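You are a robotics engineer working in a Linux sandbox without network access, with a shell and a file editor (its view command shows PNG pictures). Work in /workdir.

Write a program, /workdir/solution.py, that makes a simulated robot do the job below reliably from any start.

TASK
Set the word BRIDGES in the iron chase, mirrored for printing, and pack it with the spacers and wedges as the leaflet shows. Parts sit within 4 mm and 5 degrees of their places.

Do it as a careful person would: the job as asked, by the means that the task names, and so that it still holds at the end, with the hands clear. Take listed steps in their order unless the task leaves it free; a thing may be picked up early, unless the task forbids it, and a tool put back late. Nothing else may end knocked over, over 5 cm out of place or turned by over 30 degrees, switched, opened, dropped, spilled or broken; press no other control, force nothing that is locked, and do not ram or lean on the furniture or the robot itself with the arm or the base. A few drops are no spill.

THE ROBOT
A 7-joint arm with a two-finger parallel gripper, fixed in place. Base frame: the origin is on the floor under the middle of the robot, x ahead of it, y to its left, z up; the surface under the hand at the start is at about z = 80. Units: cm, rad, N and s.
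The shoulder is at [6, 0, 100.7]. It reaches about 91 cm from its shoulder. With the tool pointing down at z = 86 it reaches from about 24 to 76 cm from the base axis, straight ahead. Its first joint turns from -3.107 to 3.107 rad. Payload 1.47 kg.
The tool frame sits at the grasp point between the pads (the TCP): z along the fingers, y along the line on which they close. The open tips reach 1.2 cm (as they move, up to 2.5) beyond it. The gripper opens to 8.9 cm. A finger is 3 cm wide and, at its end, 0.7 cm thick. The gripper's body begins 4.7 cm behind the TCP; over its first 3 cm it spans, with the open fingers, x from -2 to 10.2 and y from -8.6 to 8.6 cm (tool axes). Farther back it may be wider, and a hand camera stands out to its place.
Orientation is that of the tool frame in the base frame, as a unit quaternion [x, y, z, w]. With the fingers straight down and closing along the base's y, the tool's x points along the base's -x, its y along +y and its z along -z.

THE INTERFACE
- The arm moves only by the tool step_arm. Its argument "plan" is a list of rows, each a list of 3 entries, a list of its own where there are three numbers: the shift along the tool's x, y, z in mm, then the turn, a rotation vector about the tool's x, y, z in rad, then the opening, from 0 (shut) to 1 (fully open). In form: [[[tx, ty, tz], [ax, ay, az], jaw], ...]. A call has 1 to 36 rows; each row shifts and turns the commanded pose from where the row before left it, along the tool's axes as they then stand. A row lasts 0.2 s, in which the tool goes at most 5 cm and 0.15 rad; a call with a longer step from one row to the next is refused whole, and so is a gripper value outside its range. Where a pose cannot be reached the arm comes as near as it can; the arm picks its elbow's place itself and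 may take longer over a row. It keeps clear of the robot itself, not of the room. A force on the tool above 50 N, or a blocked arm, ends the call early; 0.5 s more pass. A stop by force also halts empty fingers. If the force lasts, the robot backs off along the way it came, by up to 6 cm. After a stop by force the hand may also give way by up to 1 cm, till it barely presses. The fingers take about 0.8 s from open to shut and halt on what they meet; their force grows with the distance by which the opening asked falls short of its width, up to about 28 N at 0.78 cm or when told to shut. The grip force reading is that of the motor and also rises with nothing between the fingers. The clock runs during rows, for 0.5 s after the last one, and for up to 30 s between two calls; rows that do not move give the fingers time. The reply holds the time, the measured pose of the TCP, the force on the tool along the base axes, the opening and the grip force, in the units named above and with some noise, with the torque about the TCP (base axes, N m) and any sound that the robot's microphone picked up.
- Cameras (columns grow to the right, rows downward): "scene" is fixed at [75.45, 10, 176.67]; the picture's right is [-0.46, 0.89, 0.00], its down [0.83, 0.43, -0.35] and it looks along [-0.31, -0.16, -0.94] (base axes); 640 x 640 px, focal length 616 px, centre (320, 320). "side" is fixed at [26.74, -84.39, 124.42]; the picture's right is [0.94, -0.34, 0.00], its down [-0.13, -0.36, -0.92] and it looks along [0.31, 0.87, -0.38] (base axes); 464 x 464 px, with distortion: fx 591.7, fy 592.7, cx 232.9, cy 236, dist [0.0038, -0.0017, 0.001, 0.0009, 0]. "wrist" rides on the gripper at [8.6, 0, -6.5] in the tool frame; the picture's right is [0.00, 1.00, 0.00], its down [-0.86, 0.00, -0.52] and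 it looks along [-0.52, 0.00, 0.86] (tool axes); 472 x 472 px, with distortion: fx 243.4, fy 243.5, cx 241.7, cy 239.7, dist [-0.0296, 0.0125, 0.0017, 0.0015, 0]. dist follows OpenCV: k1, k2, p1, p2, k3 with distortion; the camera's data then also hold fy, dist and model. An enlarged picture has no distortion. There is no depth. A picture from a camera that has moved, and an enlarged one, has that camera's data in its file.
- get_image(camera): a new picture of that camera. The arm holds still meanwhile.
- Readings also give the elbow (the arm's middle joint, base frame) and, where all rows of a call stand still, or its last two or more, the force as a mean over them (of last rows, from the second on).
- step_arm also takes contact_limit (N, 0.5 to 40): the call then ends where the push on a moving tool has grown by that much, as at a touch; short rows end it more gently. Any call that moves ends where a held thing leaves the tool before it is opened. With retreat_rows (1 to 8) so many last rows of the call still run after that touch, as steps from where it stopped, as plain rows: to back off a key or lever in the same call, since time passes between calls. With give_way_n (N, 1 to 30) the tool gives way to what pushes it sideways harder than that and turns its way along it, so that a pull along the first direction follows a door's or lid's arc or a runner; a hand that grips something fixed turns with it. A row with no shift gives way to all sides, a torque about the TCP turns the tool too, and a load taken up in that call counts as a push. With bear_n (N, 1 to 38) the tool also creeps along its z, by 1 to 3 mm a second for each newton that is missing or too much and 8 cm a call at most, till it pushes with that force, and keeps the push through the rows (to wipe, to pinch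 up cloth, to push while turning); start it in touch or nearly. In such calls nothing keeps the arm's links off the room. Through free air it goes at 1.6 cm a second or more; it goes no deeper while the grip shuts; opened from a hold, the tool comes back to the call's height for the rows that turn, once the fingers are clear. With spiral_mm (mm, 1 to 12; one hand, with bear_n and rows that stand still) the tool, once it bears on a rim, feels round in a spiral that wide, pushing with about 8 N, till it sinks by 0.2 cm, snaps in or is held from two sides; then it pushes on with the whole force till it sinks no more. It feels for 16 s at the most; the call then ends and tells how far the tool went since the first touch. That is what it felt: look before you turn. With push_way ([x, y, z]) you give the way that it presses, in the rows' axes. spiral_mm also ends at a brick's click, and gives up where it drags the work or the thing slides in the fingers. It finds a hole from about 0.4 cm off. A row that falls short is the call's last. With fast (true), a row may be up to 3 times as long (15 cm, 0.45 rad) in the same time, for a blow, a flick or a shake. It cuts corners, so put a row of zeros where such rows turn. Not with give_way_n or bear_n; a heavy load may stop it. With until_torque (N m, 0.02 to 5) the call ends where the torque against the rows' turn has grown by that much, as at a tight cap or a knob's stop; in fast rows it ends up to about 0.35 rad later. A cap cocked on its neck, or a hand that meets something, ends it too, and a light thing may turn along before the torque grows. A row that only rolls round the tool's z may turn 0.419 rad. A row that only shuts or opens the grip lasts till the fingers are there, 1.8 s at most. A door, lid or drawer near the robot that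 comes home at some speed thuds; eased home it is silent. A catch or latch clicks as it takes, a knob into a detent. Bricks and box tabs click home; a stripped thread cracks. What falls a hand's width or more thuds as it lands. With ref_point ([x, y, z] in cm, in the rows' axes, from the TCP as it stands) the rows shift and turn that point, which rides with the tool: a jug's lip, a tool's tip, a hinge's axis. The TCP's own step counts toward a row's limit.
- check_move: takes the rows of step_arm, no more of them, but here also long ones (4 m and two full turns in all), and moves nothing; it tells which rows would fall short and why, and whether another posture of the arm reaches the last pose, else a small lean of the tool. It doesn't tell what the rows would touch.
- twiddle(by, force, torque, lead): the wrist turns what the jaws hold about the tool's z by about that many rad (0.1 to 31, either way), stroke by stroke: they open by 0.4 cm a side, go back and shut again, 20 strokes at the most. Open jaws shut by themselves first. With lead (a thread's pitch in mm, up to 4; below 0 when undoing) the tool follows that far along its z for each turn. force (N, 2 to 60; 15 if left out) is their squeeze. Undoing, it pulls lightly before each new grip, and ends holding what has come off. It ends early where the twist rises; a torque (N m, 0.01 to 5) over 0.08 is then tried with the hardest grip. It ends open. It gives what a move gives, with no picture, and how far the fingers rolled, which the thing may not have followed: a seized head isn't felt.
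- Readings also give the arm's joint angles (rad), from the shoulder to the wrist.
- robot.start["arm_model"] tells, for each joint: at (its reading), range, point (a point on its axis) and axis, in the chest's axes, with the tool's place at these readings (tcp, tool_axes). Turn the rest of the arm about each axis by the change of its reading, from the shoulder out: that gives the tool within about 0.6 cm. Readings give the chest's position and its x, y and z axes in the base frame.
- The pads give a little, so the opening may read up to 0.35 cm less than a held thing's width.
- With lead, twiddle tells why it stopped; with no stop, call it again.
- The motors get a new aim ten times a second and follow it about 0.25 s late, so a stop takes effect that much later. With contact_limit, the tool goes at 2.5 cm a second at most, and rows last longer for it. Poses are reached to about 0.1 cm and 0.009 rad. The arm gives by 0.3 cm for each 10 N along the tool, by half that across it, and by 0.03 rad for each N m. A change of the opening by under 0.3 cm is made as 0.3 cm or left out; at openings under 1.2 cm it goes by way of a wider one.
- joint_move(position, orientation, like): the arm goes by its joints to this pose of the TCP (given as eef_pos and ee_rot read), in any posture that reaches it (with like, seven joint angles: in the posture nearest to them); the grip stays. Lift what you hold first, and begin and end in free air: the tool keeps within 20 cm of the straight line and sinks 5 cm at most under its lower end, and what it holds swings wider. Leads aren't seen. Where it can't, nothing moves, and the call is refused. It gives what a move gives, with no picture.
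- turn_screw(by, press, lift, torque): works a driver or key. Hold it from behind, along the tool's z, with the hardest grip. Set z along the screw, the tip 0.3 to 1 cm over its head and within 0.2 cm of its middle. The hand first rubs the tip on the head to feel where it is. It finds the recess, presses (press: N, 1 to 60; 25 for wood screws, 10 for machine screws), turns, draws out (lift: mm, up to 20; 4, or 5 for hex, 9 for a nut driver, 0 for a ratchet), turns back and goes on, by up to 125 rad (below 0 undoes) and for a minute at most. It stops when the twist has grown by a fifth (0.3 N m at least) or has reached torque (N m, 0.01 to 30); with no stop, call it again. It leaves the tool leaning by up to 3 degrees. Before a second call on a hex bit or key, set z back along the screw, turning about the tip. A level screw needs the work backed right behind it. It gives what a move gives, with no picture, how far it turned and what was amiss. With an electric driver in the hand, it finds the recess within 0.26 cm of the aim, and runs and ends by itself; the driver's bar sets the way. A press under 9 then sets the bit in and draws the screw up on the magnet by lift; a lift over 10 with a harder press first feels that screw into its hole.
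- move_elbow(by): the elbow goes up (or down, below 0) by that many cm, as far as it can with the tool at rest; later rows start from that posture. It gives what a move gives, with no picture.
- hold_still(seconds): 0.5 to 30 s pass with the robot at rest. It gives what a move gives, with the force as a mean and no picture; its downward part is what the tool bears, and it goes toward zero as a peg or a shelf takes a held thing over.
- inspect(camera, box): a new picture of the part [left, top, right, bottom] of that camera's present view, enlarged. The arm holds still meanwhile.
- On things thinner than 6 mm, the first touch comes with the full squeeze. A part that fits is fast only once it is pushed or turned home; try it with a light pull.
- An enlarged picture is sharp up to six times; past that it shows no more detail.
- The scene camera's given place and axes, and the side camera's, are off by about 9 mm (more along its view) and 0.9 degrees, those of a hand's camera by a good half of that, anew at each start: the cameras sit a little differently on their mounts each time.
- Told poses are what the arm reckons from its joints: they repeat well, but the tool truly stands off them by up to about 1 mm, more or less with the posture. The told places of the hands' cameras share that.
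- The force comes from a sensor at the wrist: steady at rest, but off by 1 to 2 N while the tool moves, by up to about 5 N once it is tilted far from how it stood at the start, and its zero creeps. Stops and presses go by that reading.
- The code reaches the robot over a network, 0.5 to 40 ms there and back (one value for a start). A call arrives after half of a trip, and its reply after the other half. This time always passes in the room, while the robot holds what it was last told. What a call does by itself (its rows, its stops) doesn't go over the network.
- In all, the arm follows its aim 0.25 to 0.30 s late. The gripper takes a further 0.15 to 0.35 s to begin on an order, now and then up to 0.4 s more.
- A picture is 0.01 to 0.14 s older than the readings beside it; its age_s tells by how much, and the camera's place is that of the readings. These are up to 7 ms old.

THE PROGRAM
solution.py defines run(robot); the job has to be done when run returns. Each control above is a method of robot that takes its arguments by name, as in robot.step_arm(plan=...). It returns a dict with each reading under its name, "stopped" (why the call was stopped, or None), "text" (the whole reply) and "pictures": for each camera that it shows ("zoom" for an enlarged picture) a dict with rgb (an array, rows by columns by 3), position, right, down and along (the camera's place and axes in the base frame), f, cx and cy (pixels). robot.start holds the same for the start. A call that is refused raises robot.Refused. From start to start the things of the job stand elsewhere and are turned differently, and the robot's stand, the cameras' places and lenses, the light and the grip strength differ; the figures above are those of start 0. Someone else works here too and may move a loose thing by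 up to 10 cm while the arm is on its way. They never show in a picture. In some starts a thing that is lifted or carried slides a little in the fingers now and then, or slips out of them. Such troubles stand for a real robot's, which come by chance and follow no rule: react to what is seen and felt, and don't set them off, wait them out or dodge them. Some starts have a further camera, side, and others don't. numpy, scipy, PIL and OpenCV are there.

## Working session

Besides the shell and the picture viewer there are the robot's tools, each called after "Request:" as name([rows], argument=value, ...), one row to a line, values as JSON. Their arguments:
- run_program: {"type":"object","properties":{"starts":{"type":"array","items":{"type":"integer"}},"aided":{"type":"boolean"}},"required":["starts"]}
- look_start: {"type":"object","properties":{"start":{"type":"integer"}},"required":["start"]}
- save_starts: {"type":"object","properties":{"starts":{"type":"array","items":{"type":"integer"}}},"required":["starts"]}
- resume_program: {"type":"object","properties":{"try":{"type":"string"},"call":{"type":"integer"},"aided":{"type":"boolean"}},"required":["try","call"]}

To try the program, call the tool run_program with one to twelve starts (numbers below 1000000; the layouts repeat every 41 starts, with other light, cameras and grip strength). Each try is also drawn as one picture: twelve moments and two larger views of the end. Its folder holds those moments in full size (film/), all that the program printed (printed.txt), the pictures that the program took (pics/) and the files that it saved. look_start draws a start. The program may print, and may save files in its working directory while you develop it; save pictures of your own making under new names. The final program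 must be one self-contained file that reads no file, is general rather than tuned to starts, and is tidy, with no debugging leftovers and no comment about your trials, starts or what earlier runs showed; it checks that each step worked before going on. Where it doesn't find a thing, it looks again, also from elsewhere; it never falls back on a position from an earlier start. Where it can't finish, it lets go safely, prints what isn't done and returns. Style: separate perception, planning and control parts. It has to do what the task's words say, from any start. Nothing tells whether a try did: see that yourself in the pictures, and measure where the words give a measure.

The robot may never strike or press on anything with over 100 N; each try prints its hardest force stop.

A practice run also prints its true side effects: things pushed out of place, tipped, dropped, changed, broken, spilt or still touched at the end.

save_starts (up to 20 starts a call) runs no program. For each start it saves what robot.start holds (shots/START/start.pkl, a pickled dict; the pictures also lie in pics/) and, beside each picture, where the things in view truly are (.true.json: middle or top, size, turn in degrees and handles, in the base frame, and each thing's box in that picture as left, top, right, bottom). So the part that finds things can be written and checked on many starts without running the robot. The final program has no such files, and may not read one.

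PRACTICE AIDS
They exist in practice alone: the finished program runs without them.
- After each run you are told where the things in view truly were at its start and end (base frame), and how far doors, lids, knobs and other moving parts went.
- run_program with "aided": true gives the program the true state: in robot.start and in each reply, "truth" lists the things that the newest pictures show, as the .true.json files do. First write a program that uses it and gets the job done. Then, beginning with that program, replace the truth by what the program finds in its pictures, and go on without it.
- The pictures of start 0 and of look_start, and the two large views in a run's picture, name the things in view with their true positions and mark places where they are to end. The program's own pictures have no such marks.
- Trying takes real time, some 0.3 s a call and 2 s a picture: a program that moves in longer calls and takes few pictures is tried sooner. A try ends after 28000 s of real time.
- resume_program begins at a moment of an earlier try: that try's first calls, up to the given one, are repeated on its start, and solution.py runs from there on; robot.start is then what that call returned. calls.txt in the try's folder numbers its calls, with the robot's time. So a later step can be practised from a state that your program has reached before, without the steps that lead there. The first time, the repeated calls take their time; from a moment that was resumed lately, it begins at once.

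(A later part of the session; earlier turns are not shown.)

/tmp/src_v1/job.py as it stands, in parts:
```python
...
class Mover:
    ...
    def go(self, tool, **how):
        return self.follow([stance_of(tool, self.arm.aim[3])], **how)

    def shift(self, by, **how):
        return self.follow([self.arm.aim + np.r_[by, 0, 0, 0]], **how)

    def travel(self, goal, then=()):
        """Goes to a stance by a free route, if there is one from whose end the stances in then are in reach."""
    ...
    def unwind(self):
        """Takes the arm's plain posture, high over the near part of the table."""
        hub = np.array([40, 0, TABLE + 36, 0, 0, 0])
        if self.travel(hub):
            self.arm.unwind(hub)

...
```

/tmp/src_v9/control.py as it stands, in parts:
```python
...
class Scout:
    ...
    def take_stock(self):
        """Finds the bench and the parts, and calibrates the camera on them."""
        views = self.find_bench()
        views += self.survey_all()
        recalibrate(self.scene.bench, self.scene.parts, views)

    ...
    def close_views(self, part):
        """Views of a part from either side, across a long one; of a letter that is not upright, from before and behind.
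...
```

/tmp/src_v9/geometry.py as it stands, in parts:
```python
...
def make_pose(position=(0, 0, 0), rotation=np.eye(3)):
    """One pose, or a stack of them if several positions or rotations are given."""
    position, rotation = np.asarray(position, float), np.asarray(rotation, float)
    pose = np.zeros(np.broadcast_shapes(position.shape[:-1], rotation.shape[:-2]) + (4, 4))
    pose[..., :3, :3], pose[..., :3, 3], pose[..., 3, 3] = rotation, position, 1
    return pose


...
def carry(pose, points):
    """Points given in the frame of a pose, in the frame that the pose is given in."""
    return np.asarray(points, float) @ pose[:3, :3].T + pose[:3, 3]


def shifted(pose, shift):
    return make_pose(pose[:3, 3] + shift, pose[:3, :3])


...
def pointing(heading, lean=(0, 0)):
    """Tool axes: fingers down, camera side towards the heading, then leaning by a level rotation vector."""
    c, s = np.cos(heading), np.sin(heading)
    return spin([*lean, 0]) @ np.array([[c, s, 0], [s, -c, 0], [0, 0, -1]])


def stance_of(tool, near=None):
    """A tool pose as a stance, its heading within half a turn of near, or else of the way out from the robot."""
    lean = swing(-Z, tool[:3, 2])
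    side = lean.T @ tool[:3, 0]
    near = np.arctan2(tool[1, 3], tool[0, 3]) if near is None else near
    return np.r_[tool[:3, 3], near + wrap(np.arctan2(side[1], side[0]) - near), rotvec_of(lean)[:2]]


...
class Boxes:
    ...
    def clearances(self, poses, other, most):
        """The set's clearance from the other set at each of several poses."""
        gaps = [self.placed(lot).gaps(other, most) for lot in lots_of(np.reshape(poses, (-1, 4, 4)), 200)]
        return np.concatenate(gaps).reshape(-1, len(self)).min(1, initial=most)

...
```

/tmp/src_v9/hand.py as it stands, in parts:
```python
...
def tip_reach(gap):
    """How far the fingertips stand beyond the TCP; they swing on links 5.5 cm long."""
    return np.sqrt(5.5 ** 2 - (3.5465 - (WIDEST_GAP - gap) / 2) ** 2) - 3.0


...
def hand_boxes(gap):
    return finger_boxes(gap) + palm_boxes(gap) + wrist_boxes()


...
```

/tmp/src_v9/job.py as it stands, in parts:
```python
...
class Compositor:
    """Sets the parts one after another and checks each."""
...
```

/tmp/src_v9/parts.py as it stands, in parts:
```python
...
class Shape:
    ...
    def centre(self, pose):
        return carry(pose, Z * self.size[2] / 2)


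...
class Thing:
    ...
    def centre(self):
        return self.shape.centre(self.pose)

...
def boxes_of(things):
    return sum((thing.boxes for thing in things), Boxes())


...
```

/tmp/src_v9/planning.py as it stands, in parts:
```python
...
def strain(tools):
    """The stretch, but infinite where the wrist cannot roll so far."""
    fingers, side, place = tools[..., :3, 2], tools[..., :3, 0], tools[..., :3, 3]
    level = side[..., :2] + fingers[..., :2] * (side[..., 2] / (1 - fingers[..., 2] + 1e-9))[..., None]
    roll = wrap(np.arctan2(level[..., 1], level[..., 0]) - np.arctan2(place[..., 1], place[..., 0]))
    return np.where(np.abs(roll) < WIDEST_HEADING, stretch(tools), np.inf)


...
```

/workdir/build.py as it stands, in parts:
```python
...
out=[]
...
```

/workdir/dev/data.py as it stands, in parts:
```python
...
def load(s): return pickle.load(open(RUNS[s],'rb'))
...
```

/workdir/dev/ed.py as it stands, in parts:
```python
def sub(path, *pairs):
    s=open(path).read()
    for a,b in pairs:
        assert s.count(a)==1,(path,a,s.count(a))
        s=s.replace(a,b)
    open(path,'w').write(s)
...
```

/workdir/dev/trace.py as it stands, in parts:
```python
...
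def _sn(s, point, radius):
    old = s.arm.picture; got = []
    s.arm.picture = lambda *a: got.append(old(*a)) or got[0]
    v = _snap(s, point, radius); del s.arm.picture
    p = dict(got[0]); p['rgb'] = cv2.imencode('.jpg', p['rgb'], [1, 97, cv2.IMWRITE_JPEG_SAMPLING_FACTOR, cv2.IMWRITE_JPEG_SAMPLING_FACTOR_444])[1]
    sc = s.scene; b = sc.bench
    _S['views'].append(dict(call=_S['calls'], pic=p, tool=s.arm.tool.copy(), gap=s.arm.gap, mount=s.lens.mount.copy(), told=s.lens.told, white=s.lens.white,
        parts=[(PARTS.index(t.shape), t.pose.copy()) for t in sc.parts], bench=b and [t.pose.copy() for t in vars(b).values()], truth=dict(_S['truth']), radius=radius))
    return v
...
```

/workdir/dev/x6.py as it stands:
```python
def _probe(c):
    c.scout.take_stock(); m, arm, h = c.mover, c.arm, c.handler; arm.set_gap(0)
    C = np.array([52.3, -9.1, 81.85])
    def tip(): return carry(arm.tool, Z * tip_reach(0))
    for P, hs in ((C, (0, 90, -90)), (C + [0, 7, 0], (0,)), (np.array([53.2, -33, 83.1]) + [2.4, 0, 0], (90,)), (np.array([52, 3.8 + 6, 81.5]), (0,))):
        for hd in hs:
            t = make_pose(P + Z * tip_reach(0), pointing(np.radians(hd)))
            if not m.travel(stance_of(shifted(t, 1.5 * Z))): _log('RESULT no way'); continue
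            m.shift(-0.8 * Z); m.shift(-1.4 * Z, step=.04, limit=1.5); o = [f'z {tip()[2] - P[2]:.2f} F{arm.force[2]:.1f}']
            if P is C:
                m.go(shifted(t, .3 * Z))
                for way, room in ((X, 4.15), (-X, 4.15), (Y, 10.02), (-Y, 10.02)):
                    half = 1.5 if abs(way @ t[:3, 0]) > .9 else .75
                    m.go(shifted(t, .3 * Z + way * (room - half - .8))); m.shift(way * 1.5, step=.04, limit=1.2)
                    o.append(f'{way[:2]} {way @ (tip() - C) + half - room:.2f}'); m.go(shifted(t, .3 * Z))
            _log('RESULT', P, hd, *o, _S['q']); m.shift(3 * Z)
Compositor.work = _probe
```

Request:
resume_program(try="034_start130", call=37, aided=true)

```text
start 130: the program ran to its end; ended at 218 s after 74 calls; force stops 0; side effects: none; picture: runs/035_start130/film.png
truly, at the start (base frame, cm): long spacer middle [55.6, -32.8, 82.3], turned -90.0 degrees; letter b block middle [46.1, 19.4, 82.7], turned 156.0 degrees; letter r block middle [57.2, 22.8, 82.7], turned 52.0 degrees; letter i block middle [47.5, 7.0, 82.7], turned 9.0 degrees; letter d block middle [39.7, 23.3, 82.7], turned 19.0 degrees; letter g block middle [44.6, 7.9, 82.7], turned -87.0 degrees; letter e block middle [53.6, 14.4, 82.7], turned -90.0 degrees; letter s block middle [41.7, -38.6, 82.7], turned -98.0 degrees; short spacer middle [46.0, -30.0, 82.3], turned 105.0 degrees; long spacer middle [50.9, -32.8, 82.3], turned -90.0 degrees; short wedge middle [42.5, -1.6, 83.4], turned -90.0 degrees; long wedge middle [43.1, -16.6, 83.4], turned 89.0 degrees; typesetting board middle [49.1, -9.1, 80.7], turned -90.0 degrees; loan card middle [53.0, 30.0, 80.1], turned -180.0 degrees; iron chase middle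 [52.3, -9.1, 82.1], turned -90.0 degrees
truly, at the end (base frame, cm): long spacer middle [55.6, -32.8, 82.3], turned -90.0 degrees; letter b block middle [46.1, 19.4, 82.7], turned 156.0 degrees; letter r block middle [57.2, 22.8, 82.7], turned 52.0 degrees; letter i block middle [47.5, 7.0, 82.7], turned 9.0 degrees; letter d block middle [39.7, 23.3, 82.7], turned 19.0 degrees; letter g block middle [44.6, 7.9, 82.7], turned -87.0 degrees; letter e block middle [53.6, 14.4, 82.7], turned -90.0 degrees; letter s block middle [41.7, -38.6, 82.7], turned -98.0 degrees; short spacer middle [46.0, -30.0, 82.3], turned 105.0 degrees; long spacer middle [50.9, -32.8, 82.3], turned -90.0 degrees; short wedge middle [42.5, -1.6, 83.4], turned -90.0 degrees; long wedge middle [43.1, -16.6, 83.4], turned 89.0 degrees; iron chase middle [52.3, -9.1, 82.1], turned -90.0 degrees; typesetting board middle [49.1, -9.1, 80.7], turned -90.0 degrees; printing forme leaflet middle [69.4, -10.5, 93.3], turned -90.0 degrees; loan card middle [53.0, 30.0, 80.1], turned -180.0 degrees
Not in place: far spacer, letter B, letter R, letter I, letter D, letter G, letter E, letter S, short spacer, near spacer, long wedge, short wedge.
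calls 72 t 218.4 cpu 1 MB 97
```

```bash
cd /workdir && grep -h "RESULT" runs/035*/trace.txt | cut -c1-200; grep -h "> " runs/035*/trace.txt | sed -n '1,3p;21,24p' | cut -c1-200
```

```text
  18    93 RESULT [52.3  -9.1  81.85] 0 z -0.07 F0.3 [1. 0.] -0.14 [-1. -0.] 0.06 [0. 1.] 0.12 [-0. -1.] 0.02 [-1.   0.3  0.9  2.2 -0.3  0.8  0. ]
  36   135 RESULT [52.3  -9.1  81.85] 90 z -0.05 F0.2 [1. 0.] -0.05 [-1. -0.] 0.15 [0. 1.] 0.03 [-0. -1.] -0.07 [-1.1  0.3  1.   2.2 -0.4  0.8 -1.5]
  54   180 RESULT [52.3  -9.1  81.85] -90 z -0.11 F0.4 [1. 0.] -0.06 [-1. -0.] 0.17 [0. 1.] 0.02 [-0. -1.] -0.12 [-0.7  0.2  0.5  2.2 -0.1  0.8  1.5]
  59   192 RESULT [52.3  -2.1  81.85] 0 z -0.07 F0.4 [-0.7  0.2  0.7  2.2 -0.2  0.8  0.1]
  64   204 RESULT [ 55.6 -33.   83.1] 90 z -0.27 F0.5 [-1.1  0.6  0.6  1.6 -0.4  1.  -1.9]
  69   215 RESULT [52.   9.8 81.5] 0 z -0.14 F0.1 [-0.5  0.3  0.8  2.2 -0.3  0.8  0.4]
   5    62 > 36r lim 1.5 at [52.27, -9.12, 84.21] F [0.0, -0.1, 0.3] gap 0.0 stopped in row 23: the force on the tool changed by as much as was asked; the commanded pose now lies on the r
   8    68 > 36r lim 1.2 at [54.81, -9.05, 84.58] F [-0.4, 0.1, 0.1] gap 0.0 stopped in row 20: the force on the tool changed by as much as was asked; the commanded pose now lies on the r
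  11    76 > 36r lim 1.2 at [49.58, -9.06, 84.56] F [1.3, 0.2, 0.0] gap 0.0 stopped in row 24: the force on the tool changed by as much as was asked; the commanded pose now lies on the r
```

```bash
cd /workdir; grep "advance\|SETBACK\|FORME\|set_aside\|drag\|chase False" runs/034_start130/trace.txt | sed 's/  */ /g; s/letter //g' | awk '$1>300' | cut -d' ' -f2,4- | awk '{if($2=="advance"){a=$3" "$4; next} print $1,a": ",substr($0,length($1)+2,175)}' | head -70
```

```text
304 :  FORME 
344 far spacer:  FORME far spacer 0.22,-0.07,z0.43 NOT
387 B B:  FORME far spacer 0.16,-0.03,z0.32 NOT | B 0.16,-0.01
428 R R:  SETBACK something is in the way of the R
447 R R:  FORME far spacer 0.33,-0.03,z0.44 NOT | B -0.03,0.01 m0.50
462 far spacer:  set_aside B far spacer
484 far spacer:  set_aside long spacer far spacer
484 far spacer:  drag long spacer
484 far spacer:  SETBACK the long spacer cannot be taken
509 far spacer:  FORME far spacer 0.30,0.13 NOT
518 far spacer:  set_aside long spacer far spacer
518 far spacer:  drag long spacer
518 far spacer:  SETBACK the long spacer cannot be taken
543 far spacer:  FORME far spacer -0.00,0.03
557 B B:  SETBACK the fingers did not close on the B as they should
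594 B B:  set_aside B B
656 B B:  FORME far spacer 0.21,0.13,z-0.38 NOT | B 0.12,-0.37 m0.54 NOT
681 B B:  FORME far spacer -0.02,0.06,z-0.11 | B 0.12,0.00
718 R R:  FORME far spacer -0.03,0.10,z-0.39 NOT | B -0.14,-0.07 [-0. 0. -2.] m0.51 | R -0.07,0.03 m0.57
762 I I:  FORME far spacer 0.18,-0.09,z0.27 NOT | B 0.06,-0.04 [-0. 0. -2.] m0.51 | R 0.18,0.02 | I 0.12,0.01
806 D D:  FORME far spacer 0.00,0.20,z-0.42 NOT | B -0.12,-0.07 m0.52 | R 0.06,-0.04 [-0. -0. -3.] m0.45 | I -0.01,0.07 m0.52 | D 0.05,-0.04 [-0. -0. -2.] m0.52
829 G G:  SETBACK the G has slid in the fingers
878 G G:  FORME far spacer -0.04,0.06 | B -0.03,-0.10 [-0. 0. -2.] m0.59 | R 0.18,-0.02 m0.54 | I 0.08,0.06,z-0.37 [-0. 5. -0.] NOT | D 0.10,-0.01 m0.62 | G 0.08,0.04 m0.62
922 E E:  FORME far spacer -0.00,0.06 | B 0.01,-0.10 [-0. 0. -2.] m0.59 | R 0.15,-0.01 m0.62 | I 0.14,0.01 [-0. -0. -1.] m0.54 | D 0.18,0.01,z-0.12 m0.64 | G 0.15,0.05 | E 0.10,0.06
960 S S:  FORME far spacer -0.13,0.06 | B 0.00,-0.08 [-0. 0. -2.] m0.59 | R 0.15,-0.00 m0.53 | I 0.07,0.19,z-0.47 [1. 4. 1.] NOT | D -0.00,0.02 m0.57 | G 0.02,0.05 m0.63 | E 0.04,0.05 |
980 short spacer:  SETBACK the fingers did not close on the short spacer as they should
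1355 short spacer:  short spacer short spacer
1374 short spacer:  the fingers did not close on the short spacer as they should
1395 short spacer:  short spacer short spacer
1413 short spacer:  the fingers did not close on the short spacer as they should
1434 short spacer:  short spacer short spacer
1453 short spacer:  the fingers did not close on the short spacer as they should
1474 short spacer:  short spacer short spacer
1496 short spacer:  the short spacer has slid in the fingers
1519 short spacer:  short spacer short spacer
1571 short spacer:  far spacer -0.09,0.08,z-0.42 [-5. -0. -0.] NOT | B -0.18,-0.01 m0.47 | R -0.01,-0.11 [-0. -0. -3.] m0.47 | I -0.06,0.01 m0.63 | D -0.06,-0.15 m0.55 | G -0.03,-0.07 m0.52 | E -
1571 short spacer:  far spacer long spacer
1593 short spacer:  short spacer far spacer
1638 short spacer:  far spacer long spacer
1654 short spacer:  short spacer far spacer
1683 short spacer:  far spacer long spacer
1698 short spacer:  E far spacer
1727 short spacer:  far spacer long spacer
1740 short spacer:  G far spacer
1768 short spacer:  far spacer long spacer
1783 short spacer:  D far spacer
1810 short spacer:  far spacer long spacer
1825 short spacer:  I far spacer
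1855 short spacer:  far spacer long spacer
1862 short spacer:  I I
1918 short spacer:  far spacer 0.01,0.06 | B 0.01,-0.05 m0.47 | R 0.15,0.00 m0.57 | I 0.14,-0.25 m0.60 NOT
1918 short spacer:  I I
1943 short spacer:  far spacer 0.00,0.12,z-0.35 NOT | B -0.02,-0.06 m0.47 | R 0.11,-0.00 | I 0.08,0.03
1943 short spacer:  far spacer long spacer
1951 short spacer:  D D
2008 short spacer:  far spacer 0.00,0.06 | B 0.01,-0.06 m0.47 | R 0.13,0.01 m0.60 | I 0.11,0.04 m0.57 | D 0.13,-0.16
2008 short spacer:  G G
2064 short spacer:  far spacer -0.03,0.07 | B 0.09,-0.06 m0.47 | R 0.19,-0.01 m0.52 | I 0.20,0.02 m0.50 | D 0.16,-0.15,z-0.12 m0.64 | G 0.07,-0.17,z-0.10 m0.62
2064 short spacer:  E E
2122 short spacer:  far spacer -0.05,0.07 | B 0.09,-0.03 m0.47 | R 0.21,0.01 m0.55 | I 0.13,0.17,z-0.41 [-0. 4. 0.] NOT | D 0.08,-0.13 m0.58 | G 0.09,-0.15 m0.65 | E 0.02,0.07
2122 short spacer:  I I
2130 short spacer:  S S
2186 short spacer:  far spacer -0.07,0.07 | B 0.08,-0.04 m0.47 | R 0.18,0.01 m0.55 | I 0.12,0.16,z-0.44 [-1. 4. -0.] NOT | D 0.05,-0.13 m0.57 | G 0.06,-0.15 m0.62 | E 0.09,0.06 | S 0.09,-0.30 NOT
2186 short spacer:  I I
2194 short spacer:  S S
2219 short spacer:  far spacer -0.04,0.09,z-0.33 [-3. 1. -0.] NOT | B 0.07,-0.05 m0.47 | R 0.16,0.04,z-0.29 NOT | I 0.10,0.08,z-0.29 [0. 4. 0.] NOT | D 0.18,-0.13,z-0.12 m0.59 | G 0.16,-0.15,z-0.
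2219 short spacer:  far spacer long spacer
2230 short spacer:  R R
2237 short spacer:  I I
2244 short spacer:  short spacer short spacer
```

```bash
cd /workdir && python3 - <<'EOF'
import pickle,glob
f=sorted(glob.glob('shots/*/start.pkl'))[0]; s=pickle.load(open(f,'rb'))
print(f,[k for k in s]); print(s['arm_model']); print(s['joint angles'],s['eef_pos'],s['ee_rot'],s['chest position'],s['chest axes'])
EOF
sed -n '80,100p' dev/trace.py; sed -n '1,75p' src/geometry.py
```

```text
shots/0/start.pkl ['stopped', 'text', 't', 'eef_pos', 'ee_rot', 'force', 'wrist_torque', 'finger_gap', 'grip_force', 'joint angles', 'elbow', 'chest position', 'chest axes', 'pictures', 'arm_model']
{'at': [1.47602, -0.60057, -0.8868, 1.79385, -0.46077, 1.73713, -2.53788], 'range': [[-3.05433, 3.05433], [-2.02458, 2.05949], [-3.05433, 3.05433], [-0.05236, 3.15905], [-3.05433, 3.05433], [-1.65806, 3.10669], [-3.05433, 3.05433]], 'point': [[6.0, 0.0, 0.0], [6.0, 0.0, 0.0], [4.43, -16.48, 24.17], [8.74, -14.14, 26.05], [37.57, 1.52, 38.57], [37.57, 1.52, 38.57], [43.84, 5.82, 28.87]], 'axis': [[0.0, 0.0, 1.0], [-0.9955, 0.0946, 0.0], [-0.0535, -0.5626, 0.825], [-0.5685, 0.6964, 0.438], [0.8124, 0.5591, 0.1657], [-0.5668, 0.8238, -0.0005], [0.0005, -0.0004, -1.0]], 'slides': [False, False, False, False, False, False, False], 'tcp': [43.84, 5.81, 13.89], 'tool_axes': [[-1.0, 0.001, -0.0005], [0.001, 1.0, -0.0004], [0.0005, -0.0004, -1.0]]}
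[1.477, -0.6, -0.887, 1.794, -0.461, 1.737, -2.538] [43.83, 5.83, 114.59] [0.0, 1.0, 0.0, 0.0] [0.0, 0.01, 100.71] [[1.0, 0.0004, 0.0], [-0.0004, 1.0, 0.0], [0.0, 0.0, 1.0]]
Scout.snap = _sn
_init = Compositor.__init__
def _in(s, r): _init(s, r); _S['comp'] = s
Compositor.__init__ = _in
_run = run
def run(robot):
    try: _run(_Robot(robot))
    except Exception: _log(traceback.format_exc()); print(traceback.format_exc()[-700:])
    print('calls', _S['calls'], 't', _S['t'], 'cpu', round(time.process_time()), 'MB', __import__('resource').getrusage(0).ru_maxrss // 1024)
    pickle.dump(_S['views'], open('views.pkl', 'wb'))
from head import *
# ======================================================================================
# Geometry
# ======================================================================================

X, Y, Z = np.eye(3)


def unit(v):
    v = np.asarray(v, float)
    return v / (np.linalg.norm(v, axis=-1, keepdims=True) + 1e-12)


def wrap(angle):
    return (angle + np.pi) % (2 * np.pi) - np.pi


def spin(rotvec):
    return Rotation.from_rotvec(rotvec).as_matrix()


def rotvec_of(matrix):
    return Rotation.from_matrix(matrix).as_rotvec()


def swing(a, b):
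    """The smallest rotation that turns the unit vector a into b."""
    axis = np.cross(a, b)
    return spin(unit(axis) * np.arctan2(np.linalg.norm(axis), a @ b))


def make_pose(position=(0, 0, 0), rotation=np.eye(3)):
    """One pose, or a stack of them if several positions or rotations are given."""
    position, rotation = np.asarray(position, float), np.asarray(rotation, float)
    pose = np.zeros(np.broadcast_shapes(position.shape[:-1], rotation.shape[:-2]) + (4, 4))
    pose[..., :3, :3], pose[..., :3, 3], pose[..., 3, 3] = rotation, position, 1
    return pose


def inverse(pose):
    return np.linalg.inv(pose)


def carry(pose, points):
    """Points given in the frame of a pose, in the frame that the pose is given in."""
    return np.asarray(points, float) @ pose[:3, :3].T + pose[:3, 3]


def shifted(pose, shift):
    return make_pose(pose[:3, 3] + shift, pose[:3, :3])


def turned_about(pose, point, rotvec):
    """A pose turned about an axis through a point."""
    rotation = spin(rotvec)
    return make_pose(point - rotation @ point, rotation) @ pose


def yaw_of(pose):
    return np.arctan2(pose[1, 0], pose[0, 0])


def tilt_of(pose):
    return np.arccos(np.clip(pose[2, 2], -1, 1))


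def pointing(heading, lean=(0, 0)):
    """Tool axes: fingers down, camera side towards the heading, then leaning by a level rotation vector."""
    c, s = np.cos(heading), np.sin(heading)
    return spin([*lean, 0]) @ np.array([[c, s, 0], [s, -c, 0], [0, 0, -1]])


def stance_of(tool, near=None):
    """A tool pose as a stance, its heading within half a turn of near, or else of the way out from the robot."""
    lean = swing(-Z, tool[:3, 2])
```

```bash
cd /workdir && python3 - <<'EOF'
import sys; sys.path.insert(0,'dev')
from ed import *
sub('dev/trace.py',("_S['views'].append(dict(call=_S['calls'], ","_S['views'].append(dict(q=list(s.arm.reply['joint angles']), model=s.arm.robot.r.start.get('arm_model'), chest=s.arm.reply['chest position'], call=_S['calls'], "))
EOF
cat > dev/x7.py <<'EOF'
from job import *
def _probe(c):
    c.scout.take_stock(); m, arm = c.mover, c.arm; out = []
    for p in sorted(c.scene.parts, key=lambda p: p.centre[1])[::2]:
        if arm.wound_up: m.unwind()
        c.scout.close_views(p)
    C = np.array(_S['truth']['chase'][0]['centre']); C[2] = 81.85
    def tip(): return carry(arm.tool, Z * tip_reach(0))
    spots = [(C, 0), (C, 90), (C, -90)]
    for dy in (-29, 29, -17, 17):
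        for dx in (3, 0, -3, -6, -9):
            P = C + [dx, dy, -.35]; t = make_pose(P + Z * (tip_reach(0) + .3), pointing(0))
            if strain(t) < 0 and hand_boxes(0).clearances(t, boxes_of(c.scene.parts) + c.scene.clutter + c.scene.bench.leaflet.boxes, 1)[0] > .7: spots.append((P, 0)); break
    for P, hd in spots:
        if arm.wound_up: m.unwind()
        t = make_pose(P + Z * tip_reach(0), pointing(np.radians(hd)))
        if not m.travel(stance_of(shifted(t, 1.5 * Z))): continue
        m.shift(-0.8 * Z); m.shift(-1.4 * Z, step=.04, limit=1.5)
        out.append(dict(P=P, way=-Z, miss=P[2] - tip()[2], tool=arm.tool, q=arm.reply['joint angles']))
        if P is C and hd == 0:
            for way, room in ((X, 4.15), (-X, 4.15), (Y, 10.02), (-Y, 10.02)):
                half = 1.5 if abs(way @ t[:3, 0]) > .9 else .75
                m.go(shifted(t, .4 * Z + way * (room - half - .7))); m.shift(way * 1.4, step=.04, limit=1.2)
                out.append(dict(P=P, way=way, miss=way @ (tip() - C) + half - room, tool=arm.tool, q=arm.reply['joint angles'])); m.go(shifted(t, .4 * Z))
        m.shift(3 * Z)
    pickle.dump(out, open('touch.pkl', 'wb')); print(np.round([o['miss'] for o in out], 2))
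    c.slots = []
Compositor.work = _probe
EOF
python3 build.py trace x7
```

```text
2574 lines
undefined: set()
```

Request:
run_program(starts=[130,22,53,104,96,136], aided=true)

```text
start 130: the program ran to its end; ended at 279 s after 184 calls; force stops 0; side effects: none; picture: runs/036_start130/film.png
truly, at the start (base frame, cm): long spacer middle [55.6, -32.8, 82.3], turned -90.0 degrees; letter b block middle [46.1, 19.4, 82.7], turned 156.0 degrees; letter r block middle [57.2, 22.8, 82.7], turned 52.0 degrees; letter i block middle [47.5, 7.0, 82.7], turned 9.0 degrees; letter d block middle [39.7, 23.3, 82.7], turned 19.0 degrees; letter g block middle [44.6, 7.9, 82.7], turned -87.0 degrees; letter e block middle [53.6, 14.4, 82.7], turned -90.0 degrees; letter s block middle [41.7, -38.6, 82.7], turned -98.0 degrees; short spacer middle [46.0, -30.0, 82.3], turned 105.0 degrees; long spacer middle [50.9, -32.8, 82.3], turned -90.0 degrees; short wedge middle [42.5, -1.6, 83.4], turned -90.0 degrees; long wedge middle [43.1, -16.6, 83.4], turned 89.0 degrees; typesetting board middle [49.1, -9.1, 80.7], turned -90.0 degrees; loan card middle [53.0, 30.0, 80.1], turned -180.0 degrees; iron chase middle [52.3, -9.1, 82.1], turned -90.0 degrees
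truly, at the end (base frame, cm): long spacer middle [55.6, -32.8, 82.3], turned -90.0 degrees; letter b block middle [46.1, 19.4, 82.7], turned 156.0 degrees; letter r block middle [57.2, 22.8, 82.7], turned 52.0 degrees; letter i block middle [47.5, 7.0, 82.7], turned 9.0 degrees; letter d block middle [39.7, 23.3, 82.7], turned 19.0 degrees; letter g block middle [44.6, 7.9, 82.7], turned -87.0 degrees; letter e block middle [53.6, 14.4, 82.7], turned -90.0 degrees; letter s block middle [41.7, -38.6, 82.7], turned -98.0 degrees; short spacer middle [46.0, -30.0, 82.3], turned 105.0 degrees; long spacer middle [50.9, -32.8, 82.3], turned -90.0 degrees; short wedge middle [42.5, -1.6, 83.4], turned -90.0 degrees; long wedge middle [43.1, -16.6, 83.4], turned 89.0 degrees; iron chase middle [52.3, -9.1, 82.1], turned -90.0 degrees; typesetting board middle [49.1, -9.1, 80.7], turned -90.0 degrees; printing forme leaflet middle [69.4, -10.5, 93.3], turned -90.0 degrees; loan card middle [53.0, 30.0, 80.1], turned -180.0 degrees
truly, parts that move: label printer print key slides from 0 (shut) to 3 (open) mm: -0 at the start, -0 to -0 on the way, -0 at the end
[ 0.13 -0.17  0.12  0.1  -0.    0.16  0.13  0.21  0.22  0.19]
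BRIDGES is set and packed.
calls 184 t 279.3 cpu 83 MB 276

start 22: the program ran to its end; ended at 257 s after 179 calls; force stops 0; side effects: none; picture: runs/036_start22/film.png
truly, at the start (base frame, cm): long spacer middle [65.6, -17.8, 82.3], turned -90.0 degrees; letter b block middle [50.4, 29.4, 82.7], turned -117.0 degrees; letter r block middle [73.9, 31.0, 81.2], turned -127.0 degrees; letter i block middle [59.0, 23.9, 82.7], turned -162.0 degrees; letter d block middle [50.1, 37.5, 82.7], turned 33.0 degrees; letter g block middle [54.6, 22.9, 82.7], turned -87.0 degrees; letter e block middle [66.3, 30.1, 82.7], turned -82.0 degrees; letter s block middle [54.9, -18.0, 82.7], turned -142.0 degrees; short spacer middle [53.8, -23.7, 82.3], turned -16.0 degrees; long spacer middle [60.9, -17.8, 82.3], turned -90.0 degrees; short wedge middle [52.5, 13.4, 83.4], turned -90.0 degrees; long wedge middle [52.5, 0.9, 83.4], turned -90.0 degrees; typesetting board middle [59.1, 5.9, 80.7], turned -90.0 degrees; iron chase middle [62.3, 5.9, 82.1], turned -90.0 degrees; printing forme leaflet middle [79.4, 4.5, 93.3], turned -90.0 degrees; booklet middle [65.0, -41.0, 80.3], turned -97.0 degrees
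truly, at the end (base frame, cm): long spacer middle [65.6, -17.8, 82.3], turned -90.0 degrees; letter b block middle [50.4, 29.4, 82.7], turned -117.0 degrees; letter r block middle [73.9, 31.0, 81.2], turned -127.0 degrees; letter i block middle [59.0, 23.9, 82.7], turned -162.0 degrees; letter d block middle [50.1, 37.5, 82.7], turned 33.0 degrees; letter g block middle [54.6, 22.9, 82.7], turned -87.0 degrees; letter e block middle [66.3, 30.1, 82.7], turned -82.0 degrees; letter s block middle [54.9, -18.0, 82.7], turned -142.0 degrees; short spacer middle [53.8, -23.7, 82.3], turned -16.0 degrees; long spacer middle [60.9, -17.8, 82.3], turned -90.0 degrees; short wedge middle [52.5, 13.4, 83.4], turned -90.0 degrees; long wedge middle [52.5, 0.9, 83.4], turned -90.0 degrees; typesetting board middle [59.1, 5.9, 80.7], turned -90.0 degrees; iron chase middle [62.3, 5.9, 82.1], turned -90.0 degrees; printing forme leaflet middle [79.4, 4.5, 93.3], turned -90.0 degrees
truly, parts that move: label printer print key slides from 0 (shut) to 3 (open) mm: -0 at the start, -0 to -0 on the way, -0 at the end; booklet stapler lever turns from 0 (shut) to 48 (open) degrees: -0 at the start, -0 to -0 on the way, -0 at the end
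[-0.17 -0.01 -0.05  0.15 -0.02 -0.19 -0.17 -0.17 -0.09]
BRIDGES is set and packed.
calls 179 t 257.3 cpu 424 MB 273

start 53: the program ran to its end; ended at 273 s after 187 calls; force stops 0; side effects: none; picture: runs/036_start53/film.png
truly, at the start (base frame, cm): long spacer middle [60.6, -37.8, 82.3], turned -90.0 degrees; letter b block middle [49.6, 9.4, 82.7], turned -86.0 degrees; letter r block middle [57.2, 18.7, 82.7], turned 78.0 degrees; letter i block middle [57.6, 2.6, 82.7], turned 75.0 degrees; letter d block middle [48.1, 19.7, 82.7], turned -50.0 degrees; letter g block middle [46.5, 4.3, 82.7], turned -51.0 degrees; letter e block middle [63.1, 15.5, 82.7], turned -147.0 degrees; letter s block middle [52.1, -50.9, 81.2], turned 9.0 degrees; short spacer middle [55.3, -42.5, 82.3], turned 5.0 degrees; long spacer middle [45.4, -40.0, 82.3], turned 7.0 degrees; short wedge middle [47.5, -6.6, 83.4], turned -90.0 degrees; long wedge middle [49.8, -28.9, 83.4], turned -5.0 degrees; iron chase middle [57.3, -14.1, 82.1], turned -90.0 degrees; typesetting board middle [54.1, -14.1, 80.7], turned -90.0 degrees; printing forme leaflet middle [74.4, -15.5, 93.3], turned -90.0 degrees
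truly, at the end (base frame, cm): long spacer middle [60.6, -37.8, 82.3], turned -90.0 degrees; letter b block middle [49.6, 9.4, 82.7], turned -86.0 degrees; letter r block middle [57.2, 18.7, 82.7], turned 78.0 degrees; letter i block middle [57.6, 2.6, 82.7], turned 75.0 degrees; letter d block middle [48.1, 19.7, 82.7], turned -50.0 degrees; letter g block middle [46.5, 4.3, 82.7], turned -51.0 degrees; letter e block middle [63.1, 15.5, 82.7], turned -147.0 degrees; letter s block middle [52.1, -50.9, 81.2], turned 9.0 degrees; short spacer middle [55.3, -42.5, 82.3], turned 5.0 degrees; long spacer middle [45.4, -40.0, 82.3], turned 7.0 degrees; short wedge middle [47.5, -6.6, 83.4], turned -90.0 degrees; long wedge middle [49.8, -28.9, 83.4], turned -5.0 degrees; typesetting board middle [54.1, -14.1, 80.7], turned -90.0 degrees; iron chase middle [57.3, -14.1, 82.1], turned -90.0 degrees; printing forme leaflet middle [74.4, -15.5, 93.3], turned -90.0 degrees; loan card middle [58.0, 25.0, 80.1], turned -180.0 degrees
truly, parts that move: label printer print key slides from 0 (shut) to 3 (open) mm: -0 at the start, -0 to -0 on the way, -0 at the end
[-0.02 -0.08  0.02  0.06  0.06 -0.01 -0.04  0.04  0.04  0.02]
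BRIDGES is set and packed.
calls 187 t 273.1 cpu 81 MB 275

start 104: the program ran to its end; ended at 275 s after 191 calls; force stops 0; side effects: none; picture: runs/036_start104/film.png
truly, at the start (base frame, cm): long spacer middle [65.6, -17.8, 82.3], turned -90.0 degrees; letter b block middle [50.4, 29.4, 82.7], turned -117.0 degrees; letter r block middle [73.9, 31.0, 81.2], turned -127.0 degrees; letter i block middle [59.0, 23.9, 82.7], turned -162.0 degrees; letter d block middle [50.1, 37.5, 82.7], turned 33.0 degrees; letter g block middle [54.6, 22.9, 82.7], turned -87.0 degrees; letter e block middle [66.3, 30.1, 82.7], turned -82.0 degrees; letter s block middle [54.9, -18.0, 82.7], turned -142.0 degrees; short spacer middle [53.8, -23.7, 82.3], turned -16.0 degrees; long spacer middle [60.9, -17.8, 82.3], turned -90.0 degrees; short wedge middle [52.5, 13.4, 83.4], turned -90.0 degrees; long wedge middle [52.5, 0.9, 83.4], turned -90.0 degrees; typesetting board middle [59.1, 5.9, 80.7], turned -90.0 degrees; iron chase middle [62.3, 5.9, 82.1], turned -90.0 degrees; loan card middle [63.0, 45.0, 80.1], turned -180.0 degrees
truly, at the end (base frame, cm): long spacer middle [65.6, -17.8, 82.3], turned -90.0 degrees; letter b block middle [50.4, 29.4, 82.7], turned -117.0 degrees; letter r block middle [73.9, 31.0, 81.2], turned -127.0 degrees; letter i block middle [59.0, 23.9, 82.7], turned -162.0 degrees; letter d block middle [50.1, 37.5, 82.7], turned 33.0 degrees; letter g block middle [54.6, 22.9, 82.7], turned -87.0 degrees; letter e block middle [66.3, 30.1, 82.7], turned -82.0 degrees; letter s block middle [54.9, -18.0, 82.7], turned -142.0 degrees; short spacer middle [53.8, -23.7, 82.3], turned -16.0 degrees; long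 spacer middle [60.9, -17.8, 82.3], turned -90.0 degrees; short wedge middle [52.5, 13.4, 83.4], turned -90.0 degrees; long wedge middle [52.5, 0.9, 83.4], turned -90.0 degrees; typesetting board middle [59.1, 5.9, 80.7], turned -90.0 degrees; iron chase middle [62.3, 5.9, 82.1], turned -90.0 degrees; printing forme leaflet middle [79.4, 4.5, 93.3], turned -90.0 degrees
truly, parts that move: label printer print key slides from 0 (shut) to 3 (open) mm: -0 at the start, -0 to -0 on the way, -0 at the end; booklet stapler lever turns from 0 (shut) to 48 (open) degrees: -0 at the start, -0 to -0 on the way, -0 at the end
[-0.16  0.04 -0.08  0.14  0.02 -0.17 -0.18 -0.12 -0.11]
BRIDGES is set and packed.
calls 191 t 274.5 cpu 85 MB 274

start 96: the program ran to its end; ended at 282 s after 192 calls; force stops 0; side effects: none; picture: runs/036_start96/film.png
truly, at the start (base frame, cm): long spacer middle [60.6, -27.8, 82.3], turned -90.0 degrees; letter b block middle [49.6, 19.4, 82.7], turned -86.0 degrees; letter r block middle [68.1, 23.3, 81.2], turned 30.0 degrees; letter i block middle [55.7, 16.0, 82.7], turned -65.0 degrees; letter d block middle [50.3, 32.4, 81.8], turned -135.0 degrees; letter g block middle [45.7, 14.0, 82.7], turned -85.0 degrees; letter e block middle [62.6, 29.5, 82.7], turned -54.0 degrees; letter s block middle [45.5, -33.2, 82.7], turned 152.0 degrees; short spacer middle [47.1, -24.1, 82.3], turned -22.0 degrees; long spacer middle [55.2, -39.8, 82.1], turned -94.0 degrees; short wedge middle [47.5, 3.4, 83.4], turned -90.0 degrees; long wedge middle [47.5, -9.1, 83.4], turned -90.0 degrees; typesetting board middle [54.1, -4.1, 80.7], turned -90.0 degrees; iron chase middle [57.3, -4.1, 82.1], turned -90.0 degrees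; printing forme leaflet middle [74.4, -5.5, 93.3], turned -90.0 degrees
truly, at the end (base frame, cm): long spacer middle [60.6, -27.8, 82.3], turned -90.0 degrees; letter b block middle [49.6, 19.4, 82.7], turned -86.0 degrees; letter r block middle [68.1, 23.3, 81.2], turned 30.0 degrees; letter i block middle [55.7, 16.0, 82.7], turned -65.0 degrees; letter d block middle [50.3, 32.4, 81.8], turned -135.0 degrees; letter g block middle [45.7, 14.0, 82.7], turned -85.0 degrees; letter e block middle [62.6, 29.5, 82.7], turned -54.0 degrees; letter s block middle [45.5, -33.2, 82.7], turned 152.0 degrees; short spacer middle [51.9, -20.4, 82.3], turned -23.0 degrees; long spacer middle [55.2, -39.9, 82.1], turned -94.0 degrees; short wedge middle [47.5, 3.4, 83.4], turned -90.0 degrees; long wedge middle [47.5, -9.1, 83.4], turned -90.0 degrees; typesetting board middle [54.1, -4.1, 80.7], turned -90.0 degrees; iron chase middle [57.3, -4.1, 82.1], turned -90.0 degrees; printing forme leaflet middle [74.4, -5.5, 93.3], turned -90.0 degrees
truly, parts that move: label printer print key slides from 0 (shut) to 3 (open) mm: -0 at the start, -0 to -0 on the way, -0 at the end; booklet stapler lever turns from 0 (shut) to 48 (open) degrees: -0 at the start, -0 to -0 on the way, -0 at the end
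[-0.   -0.08  0.03  0.04  0.1   0.02  0.02  0.07  0.08  0.06  0.07]
BRIDGES is set and packed.
calls 192 t 282.0 cpu 98 MB 275

start 136: the program ran to its end; ended at 268 s after 187 calls; force stops 0; side effects: none; picture: runs/036_start136/film.png
truly, at the start (base frame, cm): long spacer middle [60.6, -27.8, 82.3], turned -90.0 degrees; letter b block middle [46.0, 23.7, 82.7], turned 73.0 degrees; letter r block middle [58.2, 21.0, 82.7], turned 79.0 degrees; letter i block middle [58.6, 12.9, 82.7], turned -88.0 degrees; letter d block middle [41.3, 29.6, 81.4], turned 27.0 degrees; letter g block middle [49.6, 12.9, 82.7], turned -87.0 degrees; letter e block middle [68.4, 21.9, 81.2], turned -93.0 degrees; letter s block middle [46.5, -35.2, 82.7], turned -33.0 degrees; short spacer middle [48.9, -20.7, 82.3], turned -15.0 degrees; long spacer middle [55.9, -27.8, 82.3], turned -90.0 degrees; short wedge middle [47.6, 7.3, 83.4], turned -65.0 degrees; long wedge middle [47.5, -9.1, 83.4], turned -90.0 degrees; booklet middle [60.0, -51.0, 80.3], turned -97.0 degrees
truly, at the end (base frame, cm): long spacer middle [60.6, -27.8, 82.3], turned -90.0 degrees; letter b block middle [46.0, 23.7, 82.7], turned 73.0 degrees; letter r block middle [58.2, 21.0, 82.7], turned 79.0 degrees; letter i block middle [58.6, 12.9, 82.7], turned -88.0 degrees; letter d block middle [41.3, 29.6, 81.4], turned 27.0 degrees; letter g block middle [49.6, 12.9, 82.7], turned -87.0 degrees; letter e block middle [68.4, 21.9, 81.2], turned -93.0 degrees; letter s block middle [46.5, -35.2, 82.7], turned -33.0 degrees; short spacer middle [48.9, -20.7, 82.3], turned -15.0 degrees; long spacer middle [55.9, -27.8, 82.3], turned -90.0 degrees; short wedge middle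 [47.6, 7.3, 83.4], turned -65.0 degrees; long wedge middle [47.5, -9.1, 83.4], turned -90.0 degrees; typesetting board middle [54.1, -4.1, 80.7], turned -90.0 degrees; iron chase middle [57.3, -4.1, 82.1], turned -90.0 degrees; printing forme leaflet middle [74.4, -5.5, 93.3], turned -90.0 degrees
truly, parts that move: label printer print key slides from 0 (shut) to 3 (open) mm: -0 at the start, -0 to -0 on the way, -0 at the end; booklet stapler lever turns from 0 (shut) to 48 (open) degrees: -0 at the start, -0 to -0 on the way, -0 at the end
[-0.06 -0.03 -0.05  0.2  -0.03 -0.05 -0.05 -0.    0.01 -0.  ]
BRIDGES is set and packed.
calls 187 t 268.0 cpu 95 MB 277
```

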